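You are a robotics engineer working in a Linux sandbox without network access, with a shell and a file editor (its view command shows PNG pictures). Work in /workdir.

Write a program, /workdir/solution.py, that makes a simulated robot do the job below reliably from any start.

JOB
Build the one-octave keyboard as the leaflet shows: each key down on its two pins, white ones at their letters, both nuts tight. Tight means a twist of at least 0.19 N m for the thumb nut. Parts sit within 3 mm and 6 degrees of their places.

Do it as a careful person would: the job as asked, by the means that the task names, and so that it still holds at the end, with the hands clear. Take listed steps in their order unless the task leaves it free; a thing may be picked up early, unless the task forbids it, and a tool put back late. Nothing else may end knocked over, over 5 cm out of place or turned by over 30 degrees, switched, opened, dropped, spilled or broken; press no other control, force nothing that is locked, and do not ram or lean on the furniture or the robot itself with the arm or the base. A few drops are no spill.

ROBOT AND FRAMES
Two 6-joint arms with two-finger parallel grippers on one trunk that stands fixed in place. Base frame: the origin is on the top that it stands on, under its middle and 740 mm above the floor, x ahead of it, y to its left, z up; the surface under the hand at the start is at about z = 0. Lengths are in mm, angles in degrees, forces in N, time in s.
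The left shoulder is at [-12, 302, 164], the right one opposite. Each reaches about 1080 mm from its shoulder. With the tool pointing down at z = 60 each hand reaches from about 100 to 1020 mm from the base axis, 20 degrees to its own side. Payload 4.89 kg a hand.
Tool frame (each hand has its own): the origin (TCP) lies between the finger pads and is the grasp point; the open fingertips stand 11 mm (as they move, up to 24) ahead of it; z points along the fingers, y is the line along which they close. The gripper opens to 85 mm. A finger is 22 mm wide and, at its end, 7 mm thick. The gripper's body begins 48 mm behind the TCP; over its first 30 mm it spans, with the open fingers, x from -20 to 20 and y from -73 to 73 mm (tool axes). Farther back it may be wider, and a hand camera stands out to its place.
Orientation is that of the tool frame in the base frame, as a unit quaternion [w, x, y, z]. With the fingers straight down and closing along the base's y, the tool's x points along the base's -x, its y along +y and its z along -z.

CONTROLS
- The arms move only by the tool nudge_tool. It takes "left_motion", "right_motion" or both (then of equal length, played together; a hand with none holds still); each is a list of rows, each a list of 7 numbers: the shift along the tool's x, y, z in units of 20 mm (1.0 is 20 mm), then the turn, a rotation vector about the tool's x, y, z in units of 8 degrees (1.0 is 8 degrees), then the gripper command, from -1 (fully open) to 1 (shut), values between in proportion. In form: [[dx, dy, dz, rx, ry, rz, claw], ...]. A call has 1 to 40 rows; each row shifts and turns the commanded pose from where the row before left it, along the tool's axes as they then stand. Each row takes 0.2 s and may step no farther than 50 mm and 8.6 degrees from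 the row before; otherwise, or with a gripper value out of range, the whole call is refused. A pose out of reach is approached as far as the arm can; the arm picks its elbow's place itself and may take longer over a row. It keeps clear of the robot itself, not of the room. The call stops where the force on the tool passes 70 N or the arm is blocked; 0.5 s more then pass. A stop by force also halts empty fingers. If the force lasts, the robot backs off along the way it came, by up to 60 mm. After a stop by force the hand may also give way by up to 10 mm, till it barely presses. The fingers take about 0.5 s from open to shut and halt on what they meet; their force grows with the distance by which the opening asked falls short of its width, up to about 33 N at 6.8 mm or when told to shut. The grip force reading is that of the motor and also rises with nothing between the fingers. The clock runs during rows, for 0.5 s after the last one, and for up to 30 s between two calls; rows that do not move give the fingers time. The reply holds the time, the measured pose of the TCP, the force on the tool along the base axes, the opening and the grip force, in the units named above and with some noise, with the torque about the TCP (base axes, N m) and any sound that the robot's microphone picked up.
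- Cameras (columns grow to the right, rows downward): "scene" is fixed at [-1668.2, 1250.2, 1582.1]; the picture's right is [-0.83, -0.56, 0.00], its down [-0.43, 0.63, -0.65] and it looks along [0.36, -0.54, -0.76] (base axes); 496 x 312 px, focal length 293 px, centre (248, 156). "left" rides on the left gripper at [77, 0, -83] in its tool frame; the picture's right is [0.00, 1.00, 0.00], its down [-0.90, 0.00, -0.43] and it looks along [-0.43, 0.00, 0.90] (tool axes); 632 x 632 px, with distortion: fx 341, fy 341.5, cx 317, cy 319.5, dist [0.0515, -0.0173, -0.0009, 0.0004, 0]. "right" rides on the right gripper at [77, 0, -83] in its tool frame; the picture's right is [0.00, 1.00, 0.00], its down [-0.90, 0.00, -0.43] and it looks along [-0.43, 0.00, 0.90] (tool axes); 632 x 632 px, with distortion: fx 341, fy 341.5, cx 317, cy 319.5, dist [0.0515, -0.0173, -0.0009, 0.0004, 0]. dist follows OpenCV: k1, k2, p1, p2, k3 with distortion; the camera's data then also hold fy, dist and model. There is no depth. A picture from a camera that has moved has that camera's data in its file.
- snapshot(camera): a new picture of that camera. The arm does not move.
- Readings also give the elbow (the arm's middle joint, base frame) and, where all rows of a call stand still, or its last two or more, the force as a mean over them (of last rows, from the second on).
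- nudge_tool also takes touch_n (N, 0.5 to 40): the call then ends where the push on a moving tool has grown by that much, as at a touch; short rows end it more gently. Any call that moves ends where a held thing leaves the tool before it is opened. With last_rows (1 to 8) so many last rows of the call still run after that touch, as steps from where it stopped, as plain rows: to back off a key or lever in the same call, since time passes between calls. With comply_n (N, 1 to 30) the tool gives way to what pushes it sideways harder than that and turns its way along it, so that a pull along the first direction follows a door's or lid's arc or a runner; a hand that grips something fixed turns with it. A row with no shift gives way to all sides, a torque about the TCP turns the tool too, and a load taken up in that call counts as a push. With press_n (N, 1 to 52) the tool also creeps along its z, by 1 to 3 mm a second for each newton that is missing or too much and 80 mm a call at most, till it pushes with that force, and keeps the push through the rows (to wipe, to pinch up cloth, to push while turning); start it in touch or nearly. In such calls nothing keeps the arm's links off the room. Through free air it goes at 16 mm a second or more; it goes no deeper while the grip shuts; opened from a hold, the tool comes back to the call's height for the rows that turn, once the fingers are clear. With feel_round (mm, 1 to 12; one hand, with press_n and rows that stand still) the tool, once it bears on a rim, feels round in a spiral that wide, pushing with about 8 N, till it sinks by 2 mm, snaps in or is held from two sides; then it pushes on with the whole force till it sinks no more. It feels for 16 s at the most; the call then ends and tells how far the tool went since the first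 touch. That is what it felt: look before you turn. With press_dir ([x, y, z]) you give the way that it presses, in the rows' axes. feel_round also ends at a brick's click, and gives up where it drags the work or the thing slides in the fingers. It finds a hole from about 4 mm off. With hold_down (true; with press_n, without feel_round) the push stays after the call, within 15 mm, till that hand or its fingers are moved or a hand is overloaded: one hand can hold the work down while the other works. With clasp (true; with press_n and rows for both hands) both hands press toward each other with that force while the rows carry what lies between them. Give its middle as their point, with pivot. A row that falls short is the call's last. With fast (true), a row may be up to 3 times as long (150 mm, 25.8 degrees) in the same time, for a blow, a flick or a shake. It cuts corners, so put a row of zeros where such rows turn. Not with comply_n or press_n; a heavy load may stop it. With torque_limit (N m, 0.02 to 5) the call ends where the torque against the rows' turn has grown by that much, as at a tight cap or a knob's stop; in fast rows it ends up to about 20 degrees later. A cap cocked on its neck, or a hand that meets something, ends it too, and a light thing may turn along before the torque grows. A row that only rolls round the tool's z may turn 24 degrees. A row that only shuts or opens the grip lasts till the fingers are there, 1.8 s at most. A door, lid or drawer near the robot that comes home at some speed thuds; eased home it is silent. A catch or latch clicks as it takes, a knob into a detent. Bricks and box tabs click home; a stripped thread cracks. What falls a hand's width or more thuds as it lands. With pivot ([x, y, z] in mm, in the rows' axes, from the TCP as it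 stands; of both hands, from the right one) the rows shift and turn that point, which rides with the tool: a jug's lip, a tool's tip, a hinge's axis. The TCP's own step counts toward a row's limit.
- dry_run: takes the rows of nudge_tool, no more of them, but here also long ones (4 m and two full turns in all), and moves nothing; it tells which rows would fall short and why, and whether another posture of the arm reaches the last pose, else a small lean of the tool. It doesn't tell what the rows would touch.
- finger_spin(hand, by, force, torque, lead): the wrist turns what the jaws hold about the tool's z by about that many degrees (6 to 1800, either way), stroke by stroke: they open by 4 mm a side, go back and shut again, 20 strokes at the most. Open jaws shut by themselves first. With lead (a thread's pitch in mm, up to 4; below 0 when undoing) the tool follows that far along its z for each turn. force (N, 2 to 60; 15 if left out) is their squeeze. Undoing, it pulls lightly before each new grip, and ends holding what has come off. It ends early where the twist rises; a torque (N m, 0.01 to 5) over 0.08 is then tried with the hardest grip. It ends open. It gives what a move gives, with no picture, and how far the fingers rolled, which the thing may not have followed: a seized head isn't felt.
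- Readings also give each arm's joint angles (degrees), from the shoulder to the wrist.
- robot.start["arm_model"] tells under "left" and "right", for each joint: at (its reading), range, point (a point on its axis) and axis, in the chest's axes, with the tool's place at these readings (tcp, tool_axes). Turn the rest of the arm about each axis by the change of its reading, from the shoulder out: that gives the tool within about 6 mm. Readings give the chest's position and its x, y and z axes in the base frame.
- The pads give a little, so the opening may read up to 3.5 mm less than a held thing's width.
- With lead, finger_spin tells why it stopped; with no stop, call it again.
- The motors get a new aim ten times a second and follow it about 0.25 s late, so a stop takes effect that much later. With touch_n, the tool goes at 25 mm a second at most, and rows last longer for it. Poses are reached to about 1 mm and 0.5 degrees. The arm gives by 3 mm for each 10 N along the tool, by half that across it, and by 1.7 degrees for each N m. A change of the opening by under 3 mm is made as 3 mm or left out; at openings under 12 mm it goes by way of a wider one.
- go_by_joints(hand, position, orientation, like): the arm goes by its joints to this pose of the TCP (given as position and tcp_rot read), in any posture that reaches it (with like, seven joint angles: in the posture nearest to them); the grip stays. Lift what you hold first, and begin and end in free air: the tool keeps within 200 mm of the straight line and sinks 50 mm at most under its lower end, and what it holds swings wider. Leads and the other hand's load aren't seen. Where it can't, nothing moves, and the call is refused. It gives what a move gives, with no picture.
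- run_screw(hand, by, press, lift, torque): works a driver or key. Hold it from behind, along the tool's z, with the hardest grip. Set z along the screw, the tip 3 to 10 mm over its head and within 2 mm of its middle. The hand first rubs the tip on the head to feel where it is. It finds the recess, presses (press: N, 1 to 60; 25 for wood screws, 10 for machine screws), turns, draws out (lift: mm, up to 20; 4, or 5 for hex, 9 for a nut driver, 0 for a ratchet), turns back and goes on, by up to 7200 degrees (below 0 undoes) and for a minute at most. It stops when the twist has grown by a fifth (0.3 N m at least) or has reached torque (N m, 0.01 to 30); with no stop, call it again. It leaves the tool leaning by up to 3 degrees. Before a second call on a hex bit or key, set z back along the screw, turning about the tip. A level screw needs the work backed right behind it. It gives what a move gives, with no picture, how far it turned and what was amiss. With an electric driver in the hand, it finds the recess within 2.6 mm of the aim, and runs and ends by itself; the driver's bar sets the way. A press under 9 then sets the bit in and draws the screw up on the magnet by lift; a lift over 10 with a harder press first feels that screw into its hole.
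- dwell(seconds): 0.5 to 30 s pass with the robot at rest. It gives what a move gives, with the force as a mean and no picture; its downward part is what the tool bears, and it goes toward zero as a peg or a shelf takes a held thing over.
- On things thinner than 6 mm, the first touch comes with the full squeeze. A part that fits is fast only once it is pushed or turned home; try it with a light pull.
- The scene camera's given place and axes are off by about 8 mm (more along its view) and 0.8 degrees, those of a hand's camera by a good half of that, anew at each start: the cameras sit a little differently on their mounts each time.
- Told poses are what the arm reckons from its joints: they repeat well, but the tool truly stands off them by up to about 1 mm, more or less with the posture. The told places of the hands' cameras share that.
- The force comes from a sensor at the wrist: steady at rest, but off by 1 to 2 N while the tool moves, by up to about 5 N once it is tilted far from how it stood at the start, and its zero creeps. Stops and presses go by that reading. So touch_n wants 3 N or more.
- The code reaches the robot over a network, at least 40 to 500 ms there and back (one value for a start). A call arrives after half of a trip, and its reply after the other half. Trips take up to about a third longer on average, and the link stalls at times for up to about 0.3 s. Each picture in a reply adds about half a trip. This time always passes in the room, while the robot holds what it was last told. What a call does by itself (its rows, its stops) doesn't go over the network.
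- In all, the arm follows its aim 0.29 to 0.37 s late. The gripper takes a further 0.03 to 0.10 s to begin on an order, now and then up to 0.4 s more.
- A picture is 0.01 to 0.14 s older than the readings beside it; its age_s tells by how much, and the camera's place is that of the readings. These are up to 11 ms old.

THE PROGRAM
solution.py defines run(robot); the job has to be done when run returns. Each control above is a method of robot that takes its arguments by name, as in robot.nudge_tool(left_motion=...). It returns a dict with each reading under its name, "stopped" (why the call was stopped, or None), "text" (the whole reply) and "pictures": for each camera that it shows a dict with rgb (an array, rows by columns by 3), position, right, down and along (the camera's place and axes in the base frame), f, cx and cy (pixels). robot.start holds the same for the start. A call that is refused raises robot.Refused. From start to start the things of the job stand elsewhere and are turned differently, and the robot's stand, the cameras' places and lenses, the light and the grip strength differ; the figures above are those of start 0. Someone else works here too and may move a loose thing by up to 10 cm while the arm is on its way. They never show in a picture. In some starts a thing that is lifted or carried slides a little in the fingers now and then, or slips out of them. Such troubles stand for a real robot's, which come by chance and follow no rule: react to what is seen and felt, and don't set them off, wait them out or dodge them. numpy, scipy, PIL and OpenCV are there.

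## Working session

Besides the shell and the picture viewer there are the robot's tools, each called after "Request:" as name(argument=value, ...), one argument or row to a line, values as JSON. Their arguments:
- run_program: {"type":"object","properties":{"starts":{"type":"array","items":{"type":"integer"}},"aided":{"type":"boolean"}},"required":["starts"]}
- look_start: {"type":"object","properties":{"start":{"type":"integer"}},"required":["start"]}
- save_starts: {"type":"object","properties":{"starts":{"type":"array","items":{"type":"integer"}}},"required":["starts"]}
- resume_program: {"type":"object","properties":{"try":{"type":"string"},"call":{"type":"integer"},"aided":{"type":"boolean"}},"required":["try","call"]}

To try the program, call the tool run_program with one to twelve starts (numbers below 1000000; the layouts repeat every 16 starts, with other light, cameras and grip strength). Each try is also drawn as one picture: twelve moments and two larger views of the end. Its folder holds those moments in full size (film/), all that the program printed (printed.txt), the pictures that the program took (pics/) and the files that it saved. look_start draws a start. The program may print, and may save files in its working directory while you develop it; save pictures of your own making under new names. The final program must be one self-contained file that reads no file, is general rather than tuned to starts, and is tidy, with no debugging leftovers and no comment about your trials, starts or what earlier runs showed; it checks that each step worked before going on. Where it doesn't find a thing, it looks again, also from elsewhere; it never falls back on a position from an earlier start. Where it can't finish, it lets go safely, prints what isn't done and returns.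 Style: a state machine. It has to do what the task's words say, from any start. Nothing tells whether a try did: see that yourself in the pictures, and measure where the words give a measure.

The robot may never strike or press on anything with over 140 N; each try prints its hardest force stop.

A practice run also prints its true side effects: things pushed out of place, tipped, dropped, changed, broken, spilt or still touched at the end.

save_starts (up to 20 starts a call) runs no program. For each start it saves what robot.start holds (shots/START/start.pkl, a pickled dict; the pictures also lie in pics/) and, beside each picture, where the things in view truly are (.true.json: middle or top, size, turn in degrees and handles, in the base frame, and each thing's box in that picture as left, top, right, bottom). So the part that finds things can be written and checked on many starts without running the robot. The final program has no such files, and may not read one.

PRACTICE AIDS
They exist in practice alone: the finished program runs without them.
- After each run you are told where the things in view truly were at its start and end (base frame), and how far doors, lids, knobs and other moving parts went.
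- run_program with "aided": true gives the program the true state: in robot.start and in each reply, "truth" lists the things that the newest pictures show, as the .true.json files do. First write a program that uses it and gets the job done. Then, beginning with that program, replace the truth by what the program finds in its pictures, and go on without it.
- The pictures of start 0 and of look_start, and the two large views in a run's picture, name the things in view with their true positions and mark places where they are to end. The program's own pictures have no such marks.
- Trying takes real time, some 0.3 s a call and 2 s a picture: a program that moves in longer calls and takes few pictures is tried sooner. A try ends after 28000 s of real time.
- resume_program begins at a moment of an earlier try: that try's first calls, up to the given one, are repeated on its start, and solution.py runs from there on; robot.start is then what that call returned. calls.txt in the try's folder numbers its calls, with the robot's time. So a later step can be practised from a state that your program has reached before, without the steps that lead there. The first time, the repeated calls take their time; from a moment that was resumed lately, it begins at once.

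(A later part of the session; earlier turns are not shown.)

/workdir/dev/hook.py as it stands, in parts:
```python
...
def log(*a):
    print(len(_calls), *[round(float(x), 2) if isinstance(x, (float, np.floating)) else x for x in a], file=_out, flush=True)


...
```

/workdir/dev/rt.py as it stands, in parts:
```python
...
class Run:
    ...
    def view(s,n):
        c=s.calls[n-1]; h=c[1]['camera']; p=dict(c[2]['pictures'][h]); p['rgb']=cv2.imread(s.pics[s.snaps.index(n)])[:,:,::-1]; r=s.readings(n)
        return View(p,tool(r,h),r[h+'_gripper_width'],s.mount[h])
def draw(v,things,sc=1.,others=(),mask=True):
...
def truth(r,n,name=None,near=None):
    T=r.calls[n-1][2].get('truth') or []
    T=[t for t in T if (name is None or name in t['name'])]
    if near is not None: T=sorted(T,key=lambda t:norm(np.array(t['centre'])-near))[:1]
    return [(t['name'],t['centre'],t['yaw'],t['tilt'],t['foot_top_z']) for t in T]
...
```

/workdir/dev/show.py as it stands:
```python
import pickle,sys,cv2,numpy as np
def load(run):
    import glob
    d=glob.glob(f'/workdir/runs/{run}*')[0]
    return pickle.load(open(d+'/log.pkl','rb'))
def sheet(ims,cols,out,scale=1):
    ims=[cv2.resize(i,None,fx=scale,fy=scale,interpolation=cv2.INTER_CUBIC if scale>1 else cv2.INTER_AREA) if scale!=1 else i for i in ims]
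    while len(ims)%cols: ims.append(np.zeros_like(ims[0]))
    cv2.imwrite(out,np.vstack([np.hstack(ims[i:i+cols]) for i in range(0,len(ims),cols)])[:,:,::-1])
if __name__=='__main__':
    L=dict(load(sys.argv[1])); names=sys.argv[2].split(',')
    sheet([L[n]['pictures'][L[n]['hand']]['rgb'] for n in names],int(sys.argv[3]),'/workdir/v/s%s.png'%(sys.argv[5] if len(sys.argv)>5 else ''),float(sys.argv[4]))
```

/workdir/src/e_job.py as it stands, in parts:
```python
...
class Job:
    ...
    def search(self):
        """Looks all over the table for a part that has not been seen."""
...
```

```bash
cd /workdir; for k in 305 318; do echo "#### $k"; awk '/=====.*left nut/{f=1} f' runs/021_start$k/log.txt | grep -v "  miss" | cut -c1-210 | head -48; done
```

```text
#### 305
632 ===== the left nut 852.6
634 plan right nut [ 109.12 -159.1     6.5 ] [ 0.    0.   27.07  0.   -0.    0.  ] False -0.0
637 pre-grasp 0.95 [-0.28 -0.55 -1.61]
639 width 25.8
641 lifted 0.83 [-0.53  0.44  0.    0.   -0.   -0.  ]
644 INJECT the left nut 0.7
645 ===== the left nut 869.5
657 seek nut 266.15 -177.56
657 frame 0.91 0.46 [-0.32 -0.36  0.16  0.22]
657 found None
669 seek nut 266.15 -317.56
669 frame 0.75 0.51 [ 0.35 -0.49 -0.11 -0.14]
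669 found None
681 seek nut 266.15 -37.56
681 found None
693 seek nut 136.15 -177.56
693 found (0, array([  38.61, -157.45,    6.5 ]), array([ 0.,  0., -0.]))
693 ===== the left nut 910.6
695 plan right nut [  38.61 -157.45    6.5 ] [ 0.    0.   27.07  0.   -0.    0.  ] False 0.0
698 pre-grasp 0.95 [-0.24 -0.59 -0.  ]
700 width 25.2
702 lifted 0.88 [-0.52  0.42 -0.   -0.    0.    0.  ]
705 in hand 0.91 [-0.18  0.67  0.   -0.   -0.    0.  ] 25.2
705 frame 0.87 0.1 [-0.19  0.93 -0.06  0.04]
709 stopped: stopped in row 4 (right hand): the force on the tool changed by as much as was asked; the commanded pose now lies on the row's line, as far along as the tool got
709 nut height 6.53
710 {'stopped': None, 'time': 996.6, 'fingers rolled': 1030.0, 'strokes': 7} [ 343.3 -195.3   96.3] 38.1
712 {'stopped': None, 'time': 1060.5, 'fingers rolled': 900.0, 'strokes': 6} [ 342.5 -195.1   93.8] 38.1
714 {'stopped': 'the twist at the wrist rose to the torque asked for', 'time': 1096.0, 'fingers rolled': 228.0, 'strokes': 4} [ 341.6 -194.7   94.7] 38.1
723 frame 0.91 0.18 [-1.    0.83 -0.56  0.48]
723 check the left nut 0.9 1.0 [-0.28 -0.74  1.75  0.09 -0.18  0.  ] [1.75]
723 ===== the right nut 1103.0
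725 plan right nut [  38.77 -157.56    6.5 ] [ 0.    0.   27.07  0.   -0.    0.  ] False -0.0
728 pre-grasp 0.15 [-14.24   8.43  -3.  ]
728 TROUBLE the part is not where it was seen
728 ===== the right nut 1111.5
740 seek nut 24.53 -149.13
740 found (0, array([ 340.8 , -193.92,   74.32]), array([1.39, 0.9 , 0.  ]))
740 ===== the right nut 1120.4
742 plan right nut [ 340.8  -193.92   74.32] [  0.     0.    27.07  -0.    -0.   -90.  ] True -1.39
745 pre-grasp 0.95 [0.39 0.89 0.  ]
747 width 25.2
750 lifted 0.39 [-0. -0.  0.  0.  0.  0.]
753 stopped: stopped in row 17 (right hand): the force on the tool passed its limit at 79 N (the readings are from after the stop); the commanded pose is now the measured one
753 TROUBLE the right arm was stopped or has lost its load
756 stopped: stopped in row 10 (right hand): the force on the tool passed its limit at 96 N (the readings are from after the stop); the commanded pose is now the measured one
756 TROUBLE the right arm was stopped or has lost its load
759 stopped: stopped in row 10 (right hand): the force on the tool passed its limit at 82 N (the readings are from after the stop); the commanded pose is now the measured one
#### 318
464 ===== the left nut 511.9
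468 plan right nut [177.6  118.27   6.5 ] [ 0.    0.   27.07  0.   -0.    0.  ] False 0.0
471 pre-grasp 0.95 [ 0.43 -0.48  3.08]
473 width 25.5
475 lifted 0.89 [ 1.1  -0.18  0.   -0.   -0.    0.  ]
478 in hand 0.81 [ 1.53 -0.05  0.   -0.   -0.    0.  ] 25.5
478 frame 0.9 0.09 [ 0.84 -0.65  0.18  0.19]
481 stopped: stopped in row 4 (right hand): the force on the tool changed by as much as was asked; the commanded pose now lies on the row's line, as far along as the tool got
481 nut height 4.93
482 {'stopped': None, 'time': 597.2, 'fingers rolled': 1010.0, 'strokes': 7} [381.1  50.6  94.2] 38.1
484 {'stopped': None, 'time': 657.0, 'fingers rolled': 900.0, 'strokes': 6} [381.1  50.9  93. ] 38.1
486 {'stopped': 'the twist at the wrist rose to the torque asked for', 'time': 691.0, 'fingers rolled': 255.0, 'strokes': 4} [381.4  51.5  93.6] 38.5
495 frame 0.9 0.19 [-0.18  0.35 -0.42  0.23]
495 check the key C sharp 0.9 0.8 [ 0.16 -0.52  1.31  0.31  0.24  1.04] [1.56 0.92]
495 check the key A sharp 0.89 0.79 [-1.05  0.36  1.56  0.38  0.49 -0.54] [2.08 0.74]
495 check the left nut 0.92 1.0 [-0.41 -0.57  1.69  0.08 -0.18 -0.  ] [1.69]
495 ===== the right nut 697.2
501 scan 200 -150 [ 200.3 -149.9] [595, 596] 
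507 scan 200 100 [200.  100.1] [595, 596] nut(89,185)
507 ===== the right nut 715.2
511 plan left nut [ 89.82 185.36   6.5 ] [  0.    -9.29  28.94  28.19  28.19 -86.76] True -0.0
514 pre-grasp 1.0 [-1.38  0.39 -0.  ]
516 width 25.5
518 lifted 0.63 [ 0.4  -0.58 -0.    0.   -0.    0.  ]
521 stopped: stopped in row 11 (left hand): the held thing left the tool; the commanded pose is now the measured one
521 TROUBLE the left arm was stopped or has lost its load
521 DROPPED at [303.6 118.5 134.6] 0.0
522 ===== the right nut 740.7
534 seek nut 303.97 127.27
534 frame 0.9 0.51 [-1.54  0.12  0.13  0.05]
534 found (0, array([380.87,  50.91,  73.81]), array([-0.45, -0.63, -0.  ]))
534 ===== the right nut 749.5
536 plan left nut [380.87  50.91  73.81] [  0.     0.    27.07  -0.    -0.   -90.  ] True 0.45
539 pre-grasp 0.98 [0.29 0.4  0.11]
541 width 25.5
544 lifted 0.33 [-0. -0.  0.  0.  0.  0.]
547 stopped: stopped in row 10 (left hand): the force on the tool passed its limit at 70 N (the readings are from after the stop); the commanded pose is now the measured one
547 TROUBLE the left arm was stopped or has lost its load
550 stopped: stopped in row 10 (left hand): the force on the tool passed its limit at 97 N (the readings are from after the stop); the commanded pose is now the measured one
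550 TROUBLE the left arm was stopped or has lost its load
553 stopped: stopped in row 10 (left hand): the force on the tool passed its limit at 94 N (the readings are from after the stop); the commanded pose is now the measured one
553 TROUBLE the left arm was stopped or has lost its load
554 stopped: stopped in row 1 (left hand): the force on the tool changed by as much as was asked; the commanded pose now lies on the row's line, as far along as the tool got
556 ===== the right nut 779.9
568 seek nut 337.49 118.34
568 frame 0.23 0.49 [ 0.01 -0.05 -0.18  0.21]
568 found (0, array([338.05, 120.65,  82.72]), array([ 1.67, -0.83, -0.05]))
568 ===== the right nut 787.8
```

```bash
cd /workdir; awk '/=====.*key D [0-9]/{f=1} f' runs/021_start311/log.txt | grep -v "  miss" | cut -c1-170 | head -70
```

```text
349 ===== the key D 554.9
351 plan right D [ 316.97 -791.77    9.  ] [62.    0.   31.49  0.   -0.    0.  ] False 0.0
354 pre-grasp 1.0 [-0.44 -0.39  0.1 ]
356 width 12.9
358 lifted 0.82 [-0.68  0.59  0.   -0.   -0.   -0.08]
361 INJECT the key D 0.15
362 ===== the key D 572.8
374 seek D 322.69 -713.24
374 flat D [ 323.72 -716.81    9.  ]
374 found None
374 ===== the key D 582.6
376 plan right D [ 323.72 -716.81    9.  ] [24.    0.   35.49  0.   -0.    0.  ] True 20.0
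379 pre-grasp 1.0 [-0.41 -0.01 -0.01]
381 width 0.0
383 TROUBLE the fingers did not close on the part
383 ===== the key D 603.9
395 seek D 323.31 -716.83
395 flat D [ 323.56 -712.75    9.  ]
395 found None
395 ===== the key D 614.4
397 plan right D [ 323.56 -712.75    9.  ] [24.    0.   35.49  0.   -0.    0.  ] True 20.0
400 pre-grasp 1.0 [-0.35  0.06 -0.04]
402 width 0.0
404 TROUBLE the fingers did not close on the part
404 ===== the key D 637.2
416 seek D 323.2 -712.7
416 flat D [ 323.5  -707.79    9.  ]
416 found None
416 ===== the key D 647.6
417 drag right [ 269.54 -709.76   44.24] [-1.   -0.04 -0.  ]
420 stopped: stopped in row 4 (right hand): the force on the tool changed by as much as was asked; the commanded pose now lies on the row's line, as far along as the tool
421 rub None [ 242.4 -711.1   42. ] 
422 ===== the key D 671.6
434 seek D 323.5 -707.79
434 flat D [ 307.84 -710.06    9.  ]
434 found None
434 ===== the key D 682.3
436 plan right D [ 307.84 -710.06    9.  ] [60.    0.   35.49  0.   -0.    0.  ] True 20.0
439 pre-grasp 1.0 [-0.52  0.18 -0.05]
441 width 0.0
443 TROUBLE the fingers did not close on the part
443 ===== the key D 706.2
455 seek D 307.32 -709.89
455 flat D [ 307.96 -707.19    9.  ]
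455 found None
455 ===== the key D 716.6
457 plan right D [ 307.96 -707.19    9.  ] [24.    0.   35.49  0.   -0.    0.  ] True 20.0
460 pre-grasp 1.0 [-0.47  0.15 -0.03]
461 stopped: stopped in row 8 (right hand): the force on the tool changed by as much as was asked; the commanded pose now lies on the row's line, as far along as the tool
462 TROUBLE the fingers met something
462 ===== the key D 737.7
474 seek D 307.49 -707.06
474 flat D [ 307.74 -707.09    9.  ]
474 found None
474 ===== the key D 748.1
476 plan right D [ 307.74 -707.09    9.  ] [24.    0.   35.49  0.   -0.    0.  ] True 20.0
479 pre-grasp 1.0 [-0.13 -0.13 -0.05]
480 stopped: stopped in row 7 (right hand): the force on the tool changed by as much as was asked; the commanded pose now lies on the row's line, as far along as the tool
481 TROUBLE the fingers met something
481 ===== the key D 771.0
493 seek D 307.62 -707.22
493 flat D [ 307.86 -706.97    9.  ]
493 found None
493 ===== the key D 781.5
495 plan right D [ 307.86 -706.97    9.  ] [24.    0.   35.49  0.   -0.    0.  ] True 20.0
498 pre-grasp 1.0 [-0.23 -0.23 -0.02]
499 stopped: stopped in row 7 (right hand): the force on the tool changed by as much as was asked; the commanded pose now lies on the row's line, as far along as the tool
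500 TROUBLE the fingers met something
500 ===== the key D 802.3
512 seek D 307.65 -707.2
```

```bash
cd /workdir; cat > /tmp/q.py <<'E'
exec(open('/workdir/dev/rt.py').read().split("if __name__")[0])
r=Run('021_start311'); print(truth(r,374))
ims=[draw(r.view(n),[],mask=False) for n in (374,379,r.snaps[-1])]
r=Run('021_start305'); ims+=[draw(r.view(n),[],mask=False) for n in [n for n in r.snaps if 645<n<658][:3:2]]; print(truth(r,657,'nut'),truth(r,651,'nut'),truth(r,669,'nut'),truth(r,693,'nut'))
r=Run('021_start318'); ims+=[draw(r.view(n),[],mask=False) for n in [n for n in r.snaps if 522<n<535][:1]]; print(truth(r,534,'nut'),truth(r,528,'nut'),truth(r,521,'nut'))
sheet(ims,3,'/workdir/v/s1.png',0.8)
E
python3 /tmp/q.py; grep -E "drag|plan|TROUBLE" runs/021_start311/log.txt | tail -22 | cut -c1-130
```

```text
[('key frame', [348.0, -384.0, 39.0], -83.0, 0, [0.0, 77.0]), ('note c key', [348.0, -313.0, 39.0], -83.0, 0, [30.0, 48.0]), ('sharp key', [391.0, -441.0, 45.0], -83.0, 0, [30.0, 59.0]), ('note d key', [323.0, -717.0, 9.0], -88.0, 0, [0.0, 18.0]), ('sharp key', [386.0, -387.0, 45.0], -82.0, 0, [30.0, 59.0]), ('note e key', [321.0, -686.0, 9.0], -92.0, 0, [0.0, 18.0]), ('note f key', [321.0, -545.0, 9.0], -90.0, 0, [0.0, 18.0]), ('sharp key', [377.0, -318.0, 45.0], -82.0, 0, [30.0, 59.0]), ('note g key', [454.0, -870.0, 9.0], -79.0, 0, [0.0, 18.0]), ('sharp key', [388.0, -414.0, 45.0], -82.0, 0, [30.0, 59.0]), ('note a key', [331.0, -636.0, 9.0], -92.0, 0, [0.0, 18.0]), ('sharp key', [381.0, -347.0, 45.0], -84.0, 0, [30.0, 59.0]), ('note b key', [207.0, -737.0, 9.0], -89.0, 0, [0.0, 18.0]), ('felt rail', [468.0, -370.0, 23.0], -84.0, 0, [16.0, 30.0]), ('stop rail', [161.0, 56.0, 7.0], 3.0, 0, [0.0, 14.0]), ('thumb nut', [102.0, -205.0, 7.0], 76.0, 0, [0.0, 13.0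])]
[('thumb nut', [273.0, -30.0, 13.0], -105.0, 90, [-5.0, 31.0])] [('thumb nut', [273.0, -30.0, 13.0], -105.0, 90, [-5.0, 31.0])] [('thumb nut', [273.0, -30.0, 13.0], -105.0, 90, [-5.0, 31.0])] [('thumb nut', [273.0, -30.0, 13.0], -105.0, 90, [-5.0, 31.0])]
[('thumb nut', [381.0, 51.0, 73.0], 84.0, 0, [67.0, 80.0])] [('thumb nut', [381.0, 51.0, 73.0], 84.0, 0, [67.0, 80.0])] [('thumb nut', [381.0, 51.0, 73.0], 84.0, 0, [67.0, 80.0])]
417 drag right [ 269.54 -709.76   44.24] [-1.   -0.04 -0.  ]
436 plan right D [ 307.84 -710.06    9.  ] [60.    0.   35.49  0.   -0.    0.  ] True 20.0
443 TROUBLE the fingers did not close on the part
457 plan right D [ 307.96 -707.19    9.  ] [24.    0.   35.49  0.   -0.    0.  ] True 20.0
462 TROUBLE the fingers met something
476 plan right D [ 307.74 -707.09    9.  ] [24.    0.   35.49  0.   -0.    0.  ] True 20.0
481 TROUBLE the fingers met something
495 plan right D [ 307.86 -706.97    9.  ] [24.    0.   35.49  0.   -0.    0.  ] True 20.0
500 TROUBLE the fingers met something
514 plan right D [ 307.87 -707.14    9.  ] [24.    0.   35.49  0.   -0.    0.  ] True 20.0
519 TROUBLE the fingers met something
533 plan right D [ 307.82 -707.14    9.  ] [24.    0.   35.49  0.   -0.    0.  ] True 20.0
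538 TROUBLE the fingers met something
552 plan right D [ 307.95 -707.13    9.  ] [24.    0.   35.49  0.   -0.    0.  ] True 20.0
557 TROUBLE the fingers met something
571 plan right D [ 307.71 -706.99    9.  ] [24.    0.   35.49  0.   -0.    0.  ] True 20.0
576 TROUBLE the fingers met something
590 plan right D [ 307.88 -706.87    9.  ] [24.    0.   35.49  0.   -0.    0.  ] True 20.0
595 TROUBLE the fingers met something
608 drag right [ 253.9  -710.02   44.24] [-1.   -0.05 -0.  ]
627 plan right D [ 293.73 -708.74    9.  ] [72.    0.   35.49  0.   -0.    0.  ] True 20.0
634 TROUBLE the fingers did not close on the part
```

View /workdir/v/s1.png

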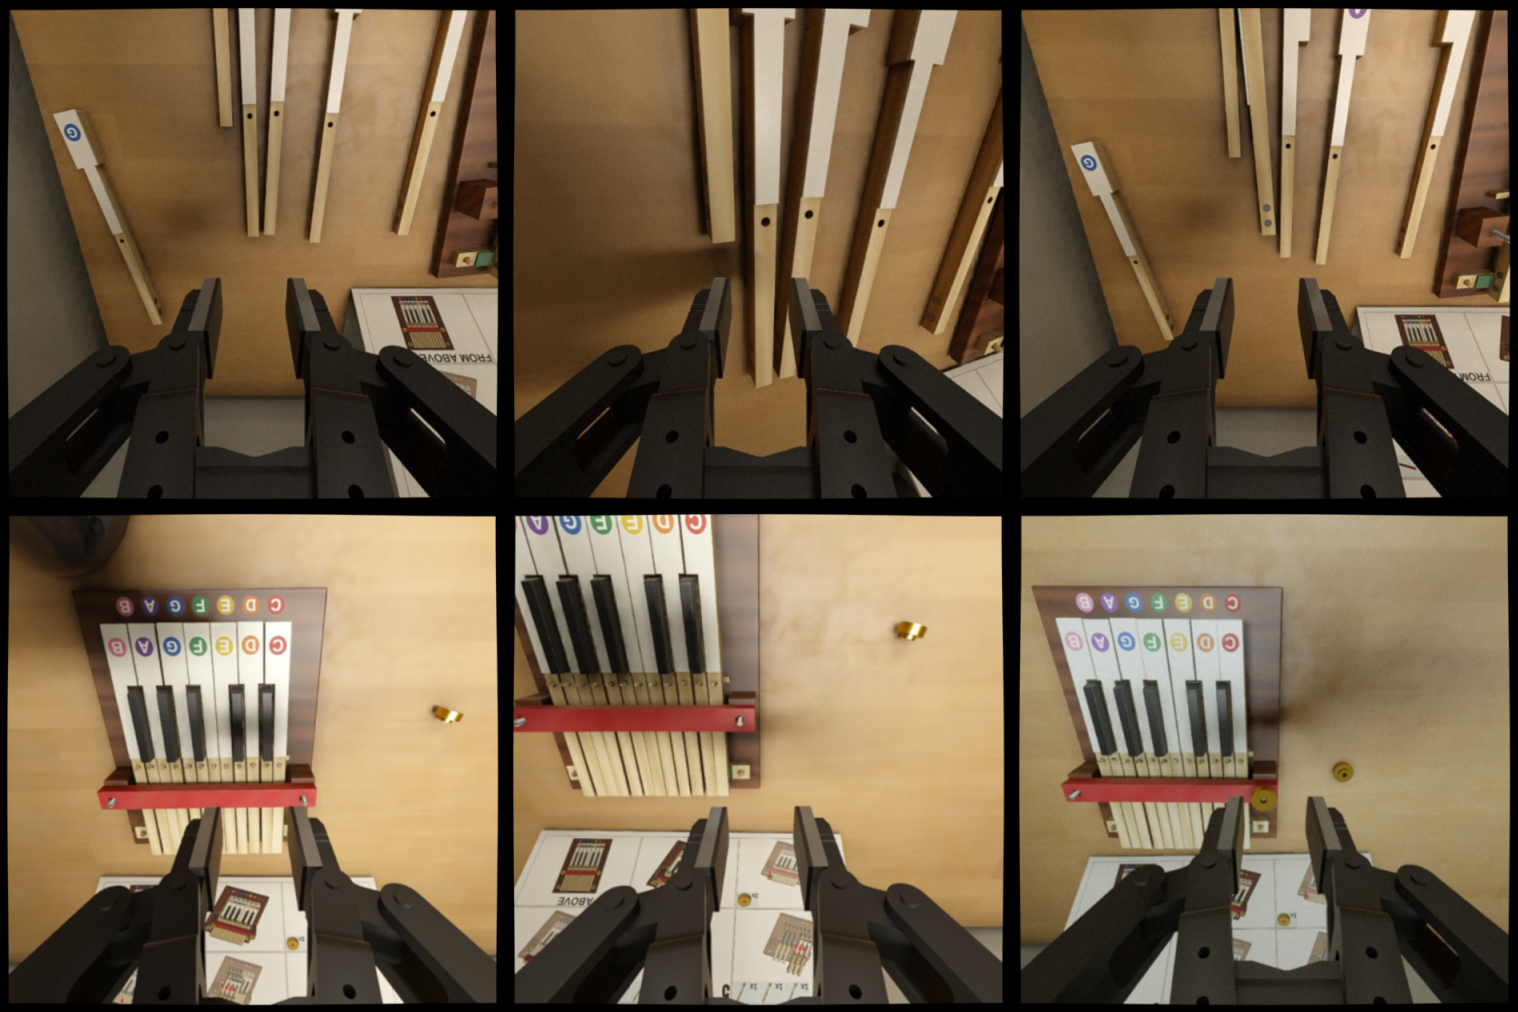

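```bash
cd /workdir; cat > dev/brief.py <<'E'
import sys,glob,re
for d in sorted(glob.glob(f'/workdir/runs/{sys.argv[1]}*')):
    if len(sys.argv)>2 and d.split('start')[-1] not in sys.argv[2].split(','): continue
    print('##',d.split('/')[-1]); seat=''; out=[]
    for l in open(d+'/log.txt'):
        w=l.split()
        if len(w)<2: continue
        if w[1]=='=====': seat=' '.join(w[3:-1]); continue
        t=re.sub(r'\s+',' ',re.sub(r'(\d)\.\d*',r'\1',' '.join(w[1:]))).replace('array','')
        if w[1] in('TROUBLE','DROPPED','INJECT','flat','gone','drag','meeting','turn','press','FRAME','put','Traceback','rub') or (w[1]=='found' and w[2]!='None') or 'passed its limit' in l or 'blocked' in l:
            if w[1]=='TROUBLE' and 'lost its load' in l: continue
            out.append((seat,w[0]+' '+t[:62]))
        elif w[1]=='found': out.append((seat,'-'))
        elif w[1]=='down' and float(re.search(r'\] \[(.*?)\]',l)[1].split()[-1])>9: out.append((seat,w[0]+' MISS'))
    last=None
    for s,t in out:
        print(('\n  ['+s+'] ' if s!=last else '; ')+t,end=''); last=s
    print()
E
python3 dev/brief.py 021 304,306,307,309,310,313,314,316,319 | grep -v '^$'
```

```text
## 021_start304
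  [left nut] 431 INJECT flip; 434 turn over [305 290 0 ] 90; 467 found (180, ([306, 290, 6 ]), ([ 0, 0, -0])); 479 turn over [305 290 0 ] 90; 512 flat nut [305 290 6 ]; -
  [right nut] 638 put down nut 0 [305 98 6 ] -0; 658 rub stopped in row 2 (right hand): it sank and bears again, or
## 021_start306
  [felt rail] 62 INJECT the felt rail 0; 75 found (90, ([305, 17, 8]), ([ -0, 3, 179])); 88 meeting [348 89 143] -0 -0 0; 102 put down felt rail 0 [288 88 7 ] 1
  [key A sharp] 246 INJECT the key A sharp 0; 259 flat sharp [362 -5 14]; -
  [key F] 380 INJECT the key F 0; 393 found (90, ([ 347, -366, 48]), ([13 , 13, -5])); 405 meeting [185 -20 147] -179 -0 24; 419 put down F 0 [288 -0 9 ] 0
  [key B] 515 INJECT the key B 0; 528 flat B [ 338 -567 9 ]; -
  [stop rail] 569 INJECT the stop rail 1; 582 found (0, ([ 361, -288, 52]), ([-2, -2, 91])); 597 put down stop rail 0 [288 -7 7 ] -0
  [left nut] 640 INJECT the left nut 0; 653 flat nut [ 296 -137 6 ]; -
  [right nut] 698 put down nut 0 [288 -7 6 ] 0
## 021_start307
  [key C sharp] 84 DROPPED at [344 -14 132] 0; 97 found (270, ([323, -2 , 6]), ([2, 0, 1])); 108 meeting [352 -41 139] -0 -0 72; 122 put down sharp 0 [349 194 14] 1
  [key G sharp] 209 DROPPED at [349 58 133] 0; 222 flat sharp [349 60 14]; -
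  [key F] 361 TROUBLE the part is not where it was seen; 373 flat F [ 377 -393 9 ]; -
  [left nut] 522 DROPPED at [143 84 132] 0; 535 flat nut [143 84 6 ]; 535 flat nut [ 48 -127 6 ]; -; 544 INJECT flip; 547 turn over [349 86 0 ] -0; 580 found (180, ([348, 86, 6 ]), ([ 0, 0, -0])); 594 turn over [349 86 0 ] -0; 627 flat nut [349 86 6 ]; -
## 021_start309
  [key C sharp] 87 INJECT the key C sharp 1; 100 found (180, ([ 356, -142, 49]), ([-26, 10 , 2])); 112 meeting [321 -11 148 ] 0 -0 72; 126 put down sharp 270 [318 198 5] -0; 139 found (270, ([319, 197 , 5]), ([1, 0 , 0])); 150 meeting [285 19 141] 179 -0 72; 164 put down sharp 0 [288 12 14] 0
  [key C] 311 INJECT the key C 0; 324 found (180, ([ 367, -306, 8 ]), ([0, 0, 3])); 335 meeting [433 -17 142] 0 -0 24; 349 put down C 270 [318 1 11] 0; 362 found (270, ([320, 0, 10 ]), ([ 0, -0, -0])); 375 meeting [348 -16 141] -0 -0 72; 389 put down C 0 [318 -4 9 ] 0
  [key D] 423 TROUBLE the part is not where it was seen; 435 flat D [ 397 -575 9 ]; -
  [key F] 500 INJECT the key F 0; 513 found (90, ([ 337, -269, 53]), ([-33, 2, 7])); 525 meeting [277 -26 150] -179 -0 -12; 539 put down F 0 [318 -4 9 ] -0
  [key G] 580 INJECT the key G 0; 593 flat G [ 354 -589 9 ]; -
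  [stop rail] 688 MISS; 697 MISS
## 021_start310
  [felt rail] 66 TROUBLE the part has slid in the fingers; 72 put down felt rail 0 [349 347 7 ] 1
  [key F sharp] 163 TROUBLE the part has slid in the fingers; 168 put down sharp 0 [382 130 14] 4
  [right nut] 518 rub stopped in row 2 (right hand): it sank and bears again, or
## 021_start313
  [key G sharp] 168 DROPPED at [ 299 -156 132] 0; 181 flat sharp [ 337 -156 14]; -; 193 TROUBLE the part has slid in the fingers; 198 put down sharp 0 [ 336 -156 14] 2
  [key B] 480 DROPPED at [ 273 -844 136] 0; 493 flat B [ 212 -843 9 ]; -
  [left nut] 562 put down nut 0 [332 -45 6 ] 0; 572 INJECT flip; 575 turn over [332 -45 0 ] -0; 608 found (180, ([331 , -45, 6 ]), ([0, 0, 0])); 620 turn over [332 -45 0 ] -0; 653 flat nut [331 -45 6 ]; -; 664 DROPPED at [ 356 -242 131] 0; 677 flat nut [ 352 -203 6 ]; -
  [right nut] 723 put down nut 0 [332 -45 6 ] -0; 741 rub stopped in row 2 (right hand): it sank and bears again, or
## 021_start314
  [key G sharp] 165 INJECT the key G sharp 0; 178 flat sharp [447 158 14]; -
  [key A sharp] 275 flat F [ 321 -344 9 ]; 275 flat C [ 321 -393 9 ]; -; 287 found (270, ([375, 54, 4]), ([ 0, -0, -0])); 300 meeting [324 23 139] -179 -0 -12; 314 put down sharp 0 [339 -8 14] 1
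  [left nut] 566 TROUBLE the part is not where it was seen; 578 flat nut [ 46 -65 6 ]; -
## 021_start316
  [key E] 271 TROUBLE the part is not where it was seen; 283 flat E [ 434 -592 9 ]; -
  [left nut] 457 put down nut 0 [347 -3 6 ] -0
  [right nut] 514 rub stopped in row 2 (right hand): it sank and bears again, or
## 021_start319
  [key G] 321 DROPPED at [ 374 -677 137] 0; 334 flat G [ 317 -679 9 ]; -
```

```bash
cd /workdir; ls; wc -l src/*.py dev/hook.py; cat dev/build.sh; cat src/a_base.py src/b_shapes.py
```

```text
dev
log.txt
pics
runs
shots
solution.py
src
src_v1
src_v2
src_v3
src_v4
src_v5
src_v6
start0
v
   55 src/a_base.py
  242 src/b_shapes.py
  435 src/c_vision.py
  366 src/d_arm.py
  687 src/e_job.py
   79 dev/hook.py
 1864 total
cd /workdir; cat src/[a-e]_*.py dev/hook.py $1 > solution.py; python3 -m pyflakes solution.py 2>/dev/null | head
"""Builds the one-octave keyboard in the leaflet's order.

Lengths are in mm, angles in degrees, poses are 4 x 4 matrices in the base frame.
Parts are found by fitting the edges of their shapes to the hand cameras' pictures.
"""
import itertools
from contextlib import suppress
from functools import lru_cache

import cv2
import numpy as np
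from scipy.spatial.transform import Rotation

# ---------------------------------------------------------------- poses

inv = np.linalg.inv
norm = np.linalg.norm


def pose(x=0.0, y=0.0, z=0.0, yaw=0.0, pitch=0.0, roll=0.0):
    (cy, cp, cr), (sy, sp, sr) = (f(np.radians([yaw, pitch, roll])) for f in (np.cos, np.sin))
    return np.array([[cy * cp, cy * sp * sr - sy * cr, cy * sp * cr + sy * sr, x],
                     [sy * cp, sy * sp * sr + cy * cr, sy * sp * cr - cy * sr, y],
                     [-sp, cp * sr, cp * cr, z],
                     [0.0, 0.0, 0.0, 1.0]])


def from_step(step):
    """The pose for six numbers: a shift and a rotation vector."""
    result = pose(*step[:3])
    result[:3, :3] = cv2.Rodrigues(np.radians(np.asarray(step[3:], float)))[0]
    return result


def to_step(matrix):
    return np.r_[matrix[:3, 3], Rotation.from_matrix(matrix[:3, :3]).as_rotvec(degrees=True)]


def apply(matrix, points):
    return np.asarray(points) @ matrix[:3, :3].T + matrix[:3, 3]


def wrap(angle):
    return (angle + 180.0) % 360.0 - 180.0


def yaw_of(matrix):
    return np.degrees(np.arctan2(-matrix[0, 1], matrix[1, 1]))


def apart(a, b):
    return norm(a[:3, 3] - b[:3, 3])


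DOWN = pose(pitch=180.0)

# ---------------------------------------------------------------- shapes
# A shape's x runs along its length (a key's toward its tail), its origin lies on its underside.
# An edge's tone weighs the logarithms of red, green and blue so that its inside comes out higher.

ANY, PALE, WHITER = (0, 0, 0), (0, 0, 1), (-1, 0, 1)
GREEN, RED, DARK = (-1, 1, 0), (1, -1, 0), (-1, 0, 0)


def edge_point(x, y, z, outward, tone, foot=None, flare=0.0):
    """A point on an edge of a level face: its place, the foot of the wall under it, two normals and its tone."""
    foot = (x + flare * outward[0], y + flare * outward[1], z if foot is None else foot)
    return (x, y, z), foot, (*outward, 0), (0, 0, 1), tone


def line(start, end, z, *look):
    """Edge points with the inside on their left."""
    length = norm(np.subtract(end, start))
    dx, dy = np.subtract(end, start) / length
    return np.array([edge_point(x, y, z, (dy, -dx), *look) for x, y in np.linspace(start, end, 2 + max(4, int(length / 5)))[1:-1]])


def ring(x, y, z, radius, *look):
    angles = np.linspace(0, 2 * np.pi, max(12, int(2 * radius)), endpoint=False)
    return np.array([edge_point(x + radius * c, y + radius * s, z, (c, s), *look) for c, s in zip(np.cos(angles), np.sin(angles))])


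def sides(x0, x1, y0, y1, *look):
    return [line((x0, y0), (x1, y0), *look), line((x1, y1), (x0, y1), *look)]


def ends(x0, x1, y0, y1, *look):
    return [line((x0, y1), (x0, y0), *look), line((x1, y0), (x1, y1), *look)]


def outline(*args):
    return sides(*args) + ends(*args)


def placed_edges(edges, place):
    return [np.hstack([apply(place, edge[:, :2]), edge[:, 2:4] @ place[:3, :3].T, edge[:, 4:]]) for edge in edges]


def placed_boxes(boxes, place):
    """Boxes after a move that turns them by right angles."""
    corners = apply(place, boxes.reshape(-1, 3, 2).transpose(0, 2, 1))
    return np.sort(corners, axis=1).transpose(0, 2, 1).reshape(-1, 6)


def box_gaps(boxes, points):
    """The distances of points from some boxes, below zero inside them."""
    beyond = np.maximum(boxes[:, ::2] - points[:, None], points[:, None] - boxes[:, 1::2])
    return (norm(beyond.clip(0), axis=2) + beyond.max(2).clip(max=0)).min(1)


class Shape:
    """Boxes (x0, x1, y0, y1, z0, z1) that fill a thing, the edges that it shows, and the dark spots on its top."""

    def __init__(self, kind, boxes, edges, spots=(), width=0.0, height=0.0, tones=(), marks=()):
        self.kind, self.boxes, self.edges, self.spots = kind, np.array(boxes, float), edges, np.array(spots, float)
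        self.width, self.height = width, height     # where the fingers take it
        self.tones, self.marks = tones, marks     # of its boxes; round marks (roll, middle, radius) on all its faces
        self.opening = round(width + (13 if kind == "nut" else 9))
        self.roll, self.turn = 0, np.eye(4)     # how it lies, and the move from upright to that
        self.points, self.feet, self.outward, self.face, self.tone = np.vstack(edges).transpose(1, 0, 2)
        self.edge = np.repeat(np.arange(len(edges)), [len(edge) for edge in edges])
        self.crosswise = abs(self.outward[:, 0]) > 0.6
        self.low, self.high = self.boxes[:, ::2].min(0), self.boxes[:, 1::2].max(0)
        self.middle = (self.low + self.high) / 2
        self.hull = np.array([(x, y, z) for x0, x1, y0, y1, z0, z1 in self.boxes
                              for x in np.linspace(x0, x1, 2 + int((x1 - x0) / 25))
                              for y in (y0, y1) for z in (z0, z1)])


NOTES = tuple("CDEFGAB")
KEYS = (*NOTES, "sharp")
HEAD_Y = {note: (3 - i) * 23.5 for i, note in enumerate(NOTES)}
TAIL_Y = dict(zip(NOTES, (75.2, 47.0, 18.8, 5.04, -21.82, -48.68, -75.54)))
SHARP_Y = (61.1, 32.9, -8.39, -35.25, -62.11)
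DISC_HUE = dict(zip(NOTES, (0, 27, 52, 140, 215, 275, 330)))
DISC_X, WHITE_PIN_X, SHARP_PIN_X, STUD_X, STUD_Y, PEG_X = -118.0, -110.0, -68.0, 30.0, 100.0, 105.0
PRESS_AT = {**{note: (-115, 95) for note in NOTES}, "sharp": (-60, 95),
            "felt rail": (-75, 75), "stop rail": (-75, 75), "nut": (0,)}
BOARD_Z, KEY_Z, PIN_Z, POST_Z, STUD_Z, PEG_Z, RAIL_Z = 16.0, 30.0, 56.0, 52.0, 77.0, 36.0, 66.0
LEAFLET_X = 500.0     # the leaflet leans away from here


def key_tail(half):
    return sides(0, 125, -half, half, 16, PALE) + [line((125, -half), (125, half), 16, PALE), ring(0, 0, 16, 2.35, DARK)]


def key_marks(half, front_hole):
    """A key's holes and the lead weights in its tail."""
    return ([(0, (0, 0, 16), 2.35), (180, (0, 0, 0), 2.35), (180, (*front_hole, 0), 2.35)]
            + [(roll, (x, y, 8), 4.4) for x in (92.5, 110.5) for roll, y in ((90, half), (270, -half))])


def white_key(note):
    half, head = 6.45 if note in "CDE" else 6.1, HEAD_Y[note] - TAIL_Y[note]
    right, left = head - 11.15, head + 11.15
    return Shape(
        note, [(-85, 125, -half, half, 0, 16), (-137, -85, right, left, 0, 16),
               (-85, -10, -half, half, 16, 18), (-137, -85, right, left, 16, 18)],
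        sides(-137, -85, right, left, 18, PALE) + sides(-85, -10, -half, half, 18, PALE) + key_tail(half)
        + [line((-10, -half), (-10, half), 18, WHITER), line((-137, left), (-137, right), 18, PALE)],
        [(0, 0, 16)], 2 * half, 16, (ANY, ANY, WHITER, WHITER), key_marks(half, (WHITE_PIN_X, head)))


def sharp_key():
    return Shape(
        "sharp", [(-82, 125, -5.85, 5.85, 0, 16), (-79, -10, -4.8, 4.8, 16, 28.7)],
        sides(-79, -10, -4.6, 4.6, 28.7, DARK, 16, 0.9) + key_tail(5.85)
        + [line((-10, -4.3), (-10, 4.3), 28.7, DARK, 16), line((-78.7, 4.3), (-78.7, -4.3), 28.7, ANY)],
        [(0, 0, 16)], 11.7, 16, (ANY, DARK), key_marks(5.85, (SHARP_PIN_X, 0)))


def any_key():
    """A key of which only the tail has been seen."""
    return Shape("key", [(-83, 125, -6.1, 6.1, 0, 16)], key_tail(6.1), [(0, 0, 16)])


def felt_rail():
    return Shape(
        "felt rail", [(-106, 106, -9, 9, 0, 11), (-86, 86, -9, 9, 11, 14)],
        outline(-86, 86, -8.85, 8.85, 13.5, GREEN) + ends(-106, 106, -9, 9, 11, PALE)
        + [ring(x, 0, 11, 3.6, DARK) for x in (-96, 96)],
        [(96, 0, 11)], 18.0, 14, (ANY, GREEN), [(roll, (x, 0, z), 3.6) for x in (-96, 96) for roll, z in ((0, 11), (180, 0))])


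def stop_rail():
    return Shape(
        "stop rail", [(-114, 114, -11, 11, 0, 14)],
        outline(-114, 114, -11, 11, 14, RED, 0) + [ring(x, 0, 14, 3.65, DARK) for x in (-100, 100)],
        [(100, 0, 14)], 22.0, 14, (RED,), [(roll, (x, 0, z), 3.65) for x in (-100, 100) for roll, z in ((0, 14), (180, 0))])


def thumb_nut(roll=0):
    """A disc on a collar, or on its back with the collar up."""
    top = 8 if roll else 13
    shape = Shape("nut", [(-12, 12, -12, 12, 0, top), (-4.5, 4.5, -4.5, 4.5, 0, 13)],
                  [ring(0, 0, top, 12.7, ANY), ring(0, 0, 13, 3.1, DARK)], [(0, 0, 13)], 25.1, top)
    shape.roll = roll
    return shape


def key_frame():
    pins = [(WHITE_PIN_X, y) for y in HEAD_Y.values()] + [(SHARP_PIN_X, y) for y in SHARP_Y]
    boxes = [(-164.3, 134, -117.3, 117.3, 0, BOARD_Z), (-2.6, 2.6, -87.6, 87.6, BOARD_Z, KEY_Z),
             (-1.8, 1.8, -78, 78, KEY_Z, PIN_Z)] + [(x - 1.8, x + 1.8, y - 1.8, y + 1.8, 20, 38) for x, y in pins]
    edges = outline(*boxes[0][:4], BOARD_Z, ANY, 0) + outline(*boxes[1][:4], KEY_Z, PALE, BOARD_Z)
    edges += [ring(-151, y, BOARD_Z, 8, ANY) for y in HEAD_Y.values()]
    edges += [ring(x, y, 19.6, 6.05, GREEN, BOARD_Z) for x, y in pins]
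    for side in (-1, 1):
        post = (14.1, 45.9, *sorted((88.3 * side, 114 * side)))
        edges += outline(*post, POST_Z, ANY)
        boxes += [(*post, BOARD_Z, POST_Z),
                  (STUD_X - 3, STUD_X + 3, STUD_Y * side - 3, STUD_Y * side + 3, POST_Z, STUD_Z),
                  (PEG_X - 3, PEG_X + 3, 96 * side - 3, 96 * side + 3, BOARD_Z, PEG_Z)]
    return Shape("frame", boxes, edges, [(*pins[i], 20) for i in (1, 5, 9)])


SHAPES = {shape.kind: shape for shape in (*map(white_key, NOTES), any_key(), sharp_key(), felt_rail(), stop_rail(),
                                          thumb_nut(), key_frame())}


def assembly(seats):
    """The shape of the frame with the parts of these seats on it."""
    boxes, edges = list(SHAPES["frame"].boxes), list(SHAPES["frame"].edges)
    for seat in seats:
        boxes += list(placed_boxes(seat.shape.boxes, seat.pose))
        edges += placed_edges(seat.shape.edges, seat.pose)
    return Shape("frame", boxes, edges)


@lru_cache(maxsize=None)
def all_round(kind):
    """The shape of a key or rail with the edges of all four of its long faces."""
    shape, edges = SHAPES[kind], []
    for roll in (0, 90, 180, 270):
        turn = pose(roll=roll)
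        boxes = placed_boxes(shape.boxes, turn)
        face = [ring(*apply(turn, middle), radius, DARK) for at, middle, radius in shape.marks if at == roll]
        for (x0, x1, y0, y1, bottom, top), tone in zip(boxes, shape.tones):
            alike = boxes[[other == tone for other in shape.tones]]
            for edge in outline(x0, x1, y0, y1, top, tone, bottom if tone == RED else top):
                step = edge[:, 2] - (0, 0, 0.5)
                shown = (box_gaps(alike, edge[:, 0] + step) > 0) & (box_gaps(boxes, edge[:, 0] - step) > 0)
                face += [edge[shown]] if shown.any() else []
        edges += placed_edges(face, inv(turn))
    return Shape(kind, shape.boxes, edges)


@lru_cache(maxsize=None)
def rolled(kind, roll):
    """The shape of a part that has rolled about its length by a multiple of 90 degrees."""
    upright = SHAPES[kind]
    if roll == 0:
        return upright
    if kind == "nut":
        return thumb_nut(roll)
    width, height = (upright.width, upright.height)[::1 if roll == 180 else -1]
    turn = pose(z=height / 2, roll=roll) @ pose(z=-upright.height / 2)
    shape = Shape(kind, placed_boxes(upright.boxes, turn), placed_edges(all_round(kind).edges, turn), (), width, height)
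    shape.roll, shape.turn = roll, turn
    return shape


class Thing:
    def __init__(self, shape, place, aloft=False):
        self.shape, self.pose = shape, place
        self.aloft = aloft     # off the table, so that what lies behind it may be paler than it

    @property
    def kind(self):
        return self.shape.kind

    @property
    def middle(self):
        return apply(self.pose, self.shape.middle)

    @property
    def astray(self):
        """Whether it lies otherwise than upright on the table."""
        return self.shape.roll != 0 or self.pose[2, 3] > 0.5 or self.pose[2, 2] < 0.9999

    def gaps(self, points):
        return box_gaps(self.shape.boxes, apply(inv(self.pose), points))


def fingertip(opening):
    """How far the fingertips stand ahead of the TCP."""
    return np.sqrt(57.5 ** 2 - (opening / 2 - 5.5) ** 2) - 33.0


@lru_cache(maxsize=None)
def finger_slices(opening):
    """Cross sections of the finger on the tool's +y side, four corners each, from its tip up."""
    half, tip = opening / 2, fingertip(opening)
    slices = [(tip, 11, half, half + 7.5), (tip - 18, 11, half, half + 9), (tip - 37, 12, half, half + 17),
              (tip - 42, 19, half + 1, half + 22), (tip - 51, 20, half + 2, half + 32),
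              (-48, 12, 10, max(52, half + 32)), (-48.1, 11, 0, max(52, half + 32)), (-66, 30, 0, max(63, half + 32))]
    return np.array([[(x, y, z) for x in (-wide, wide) for y in (inner, outer)] for z, wide, inner, outer in slices])
```

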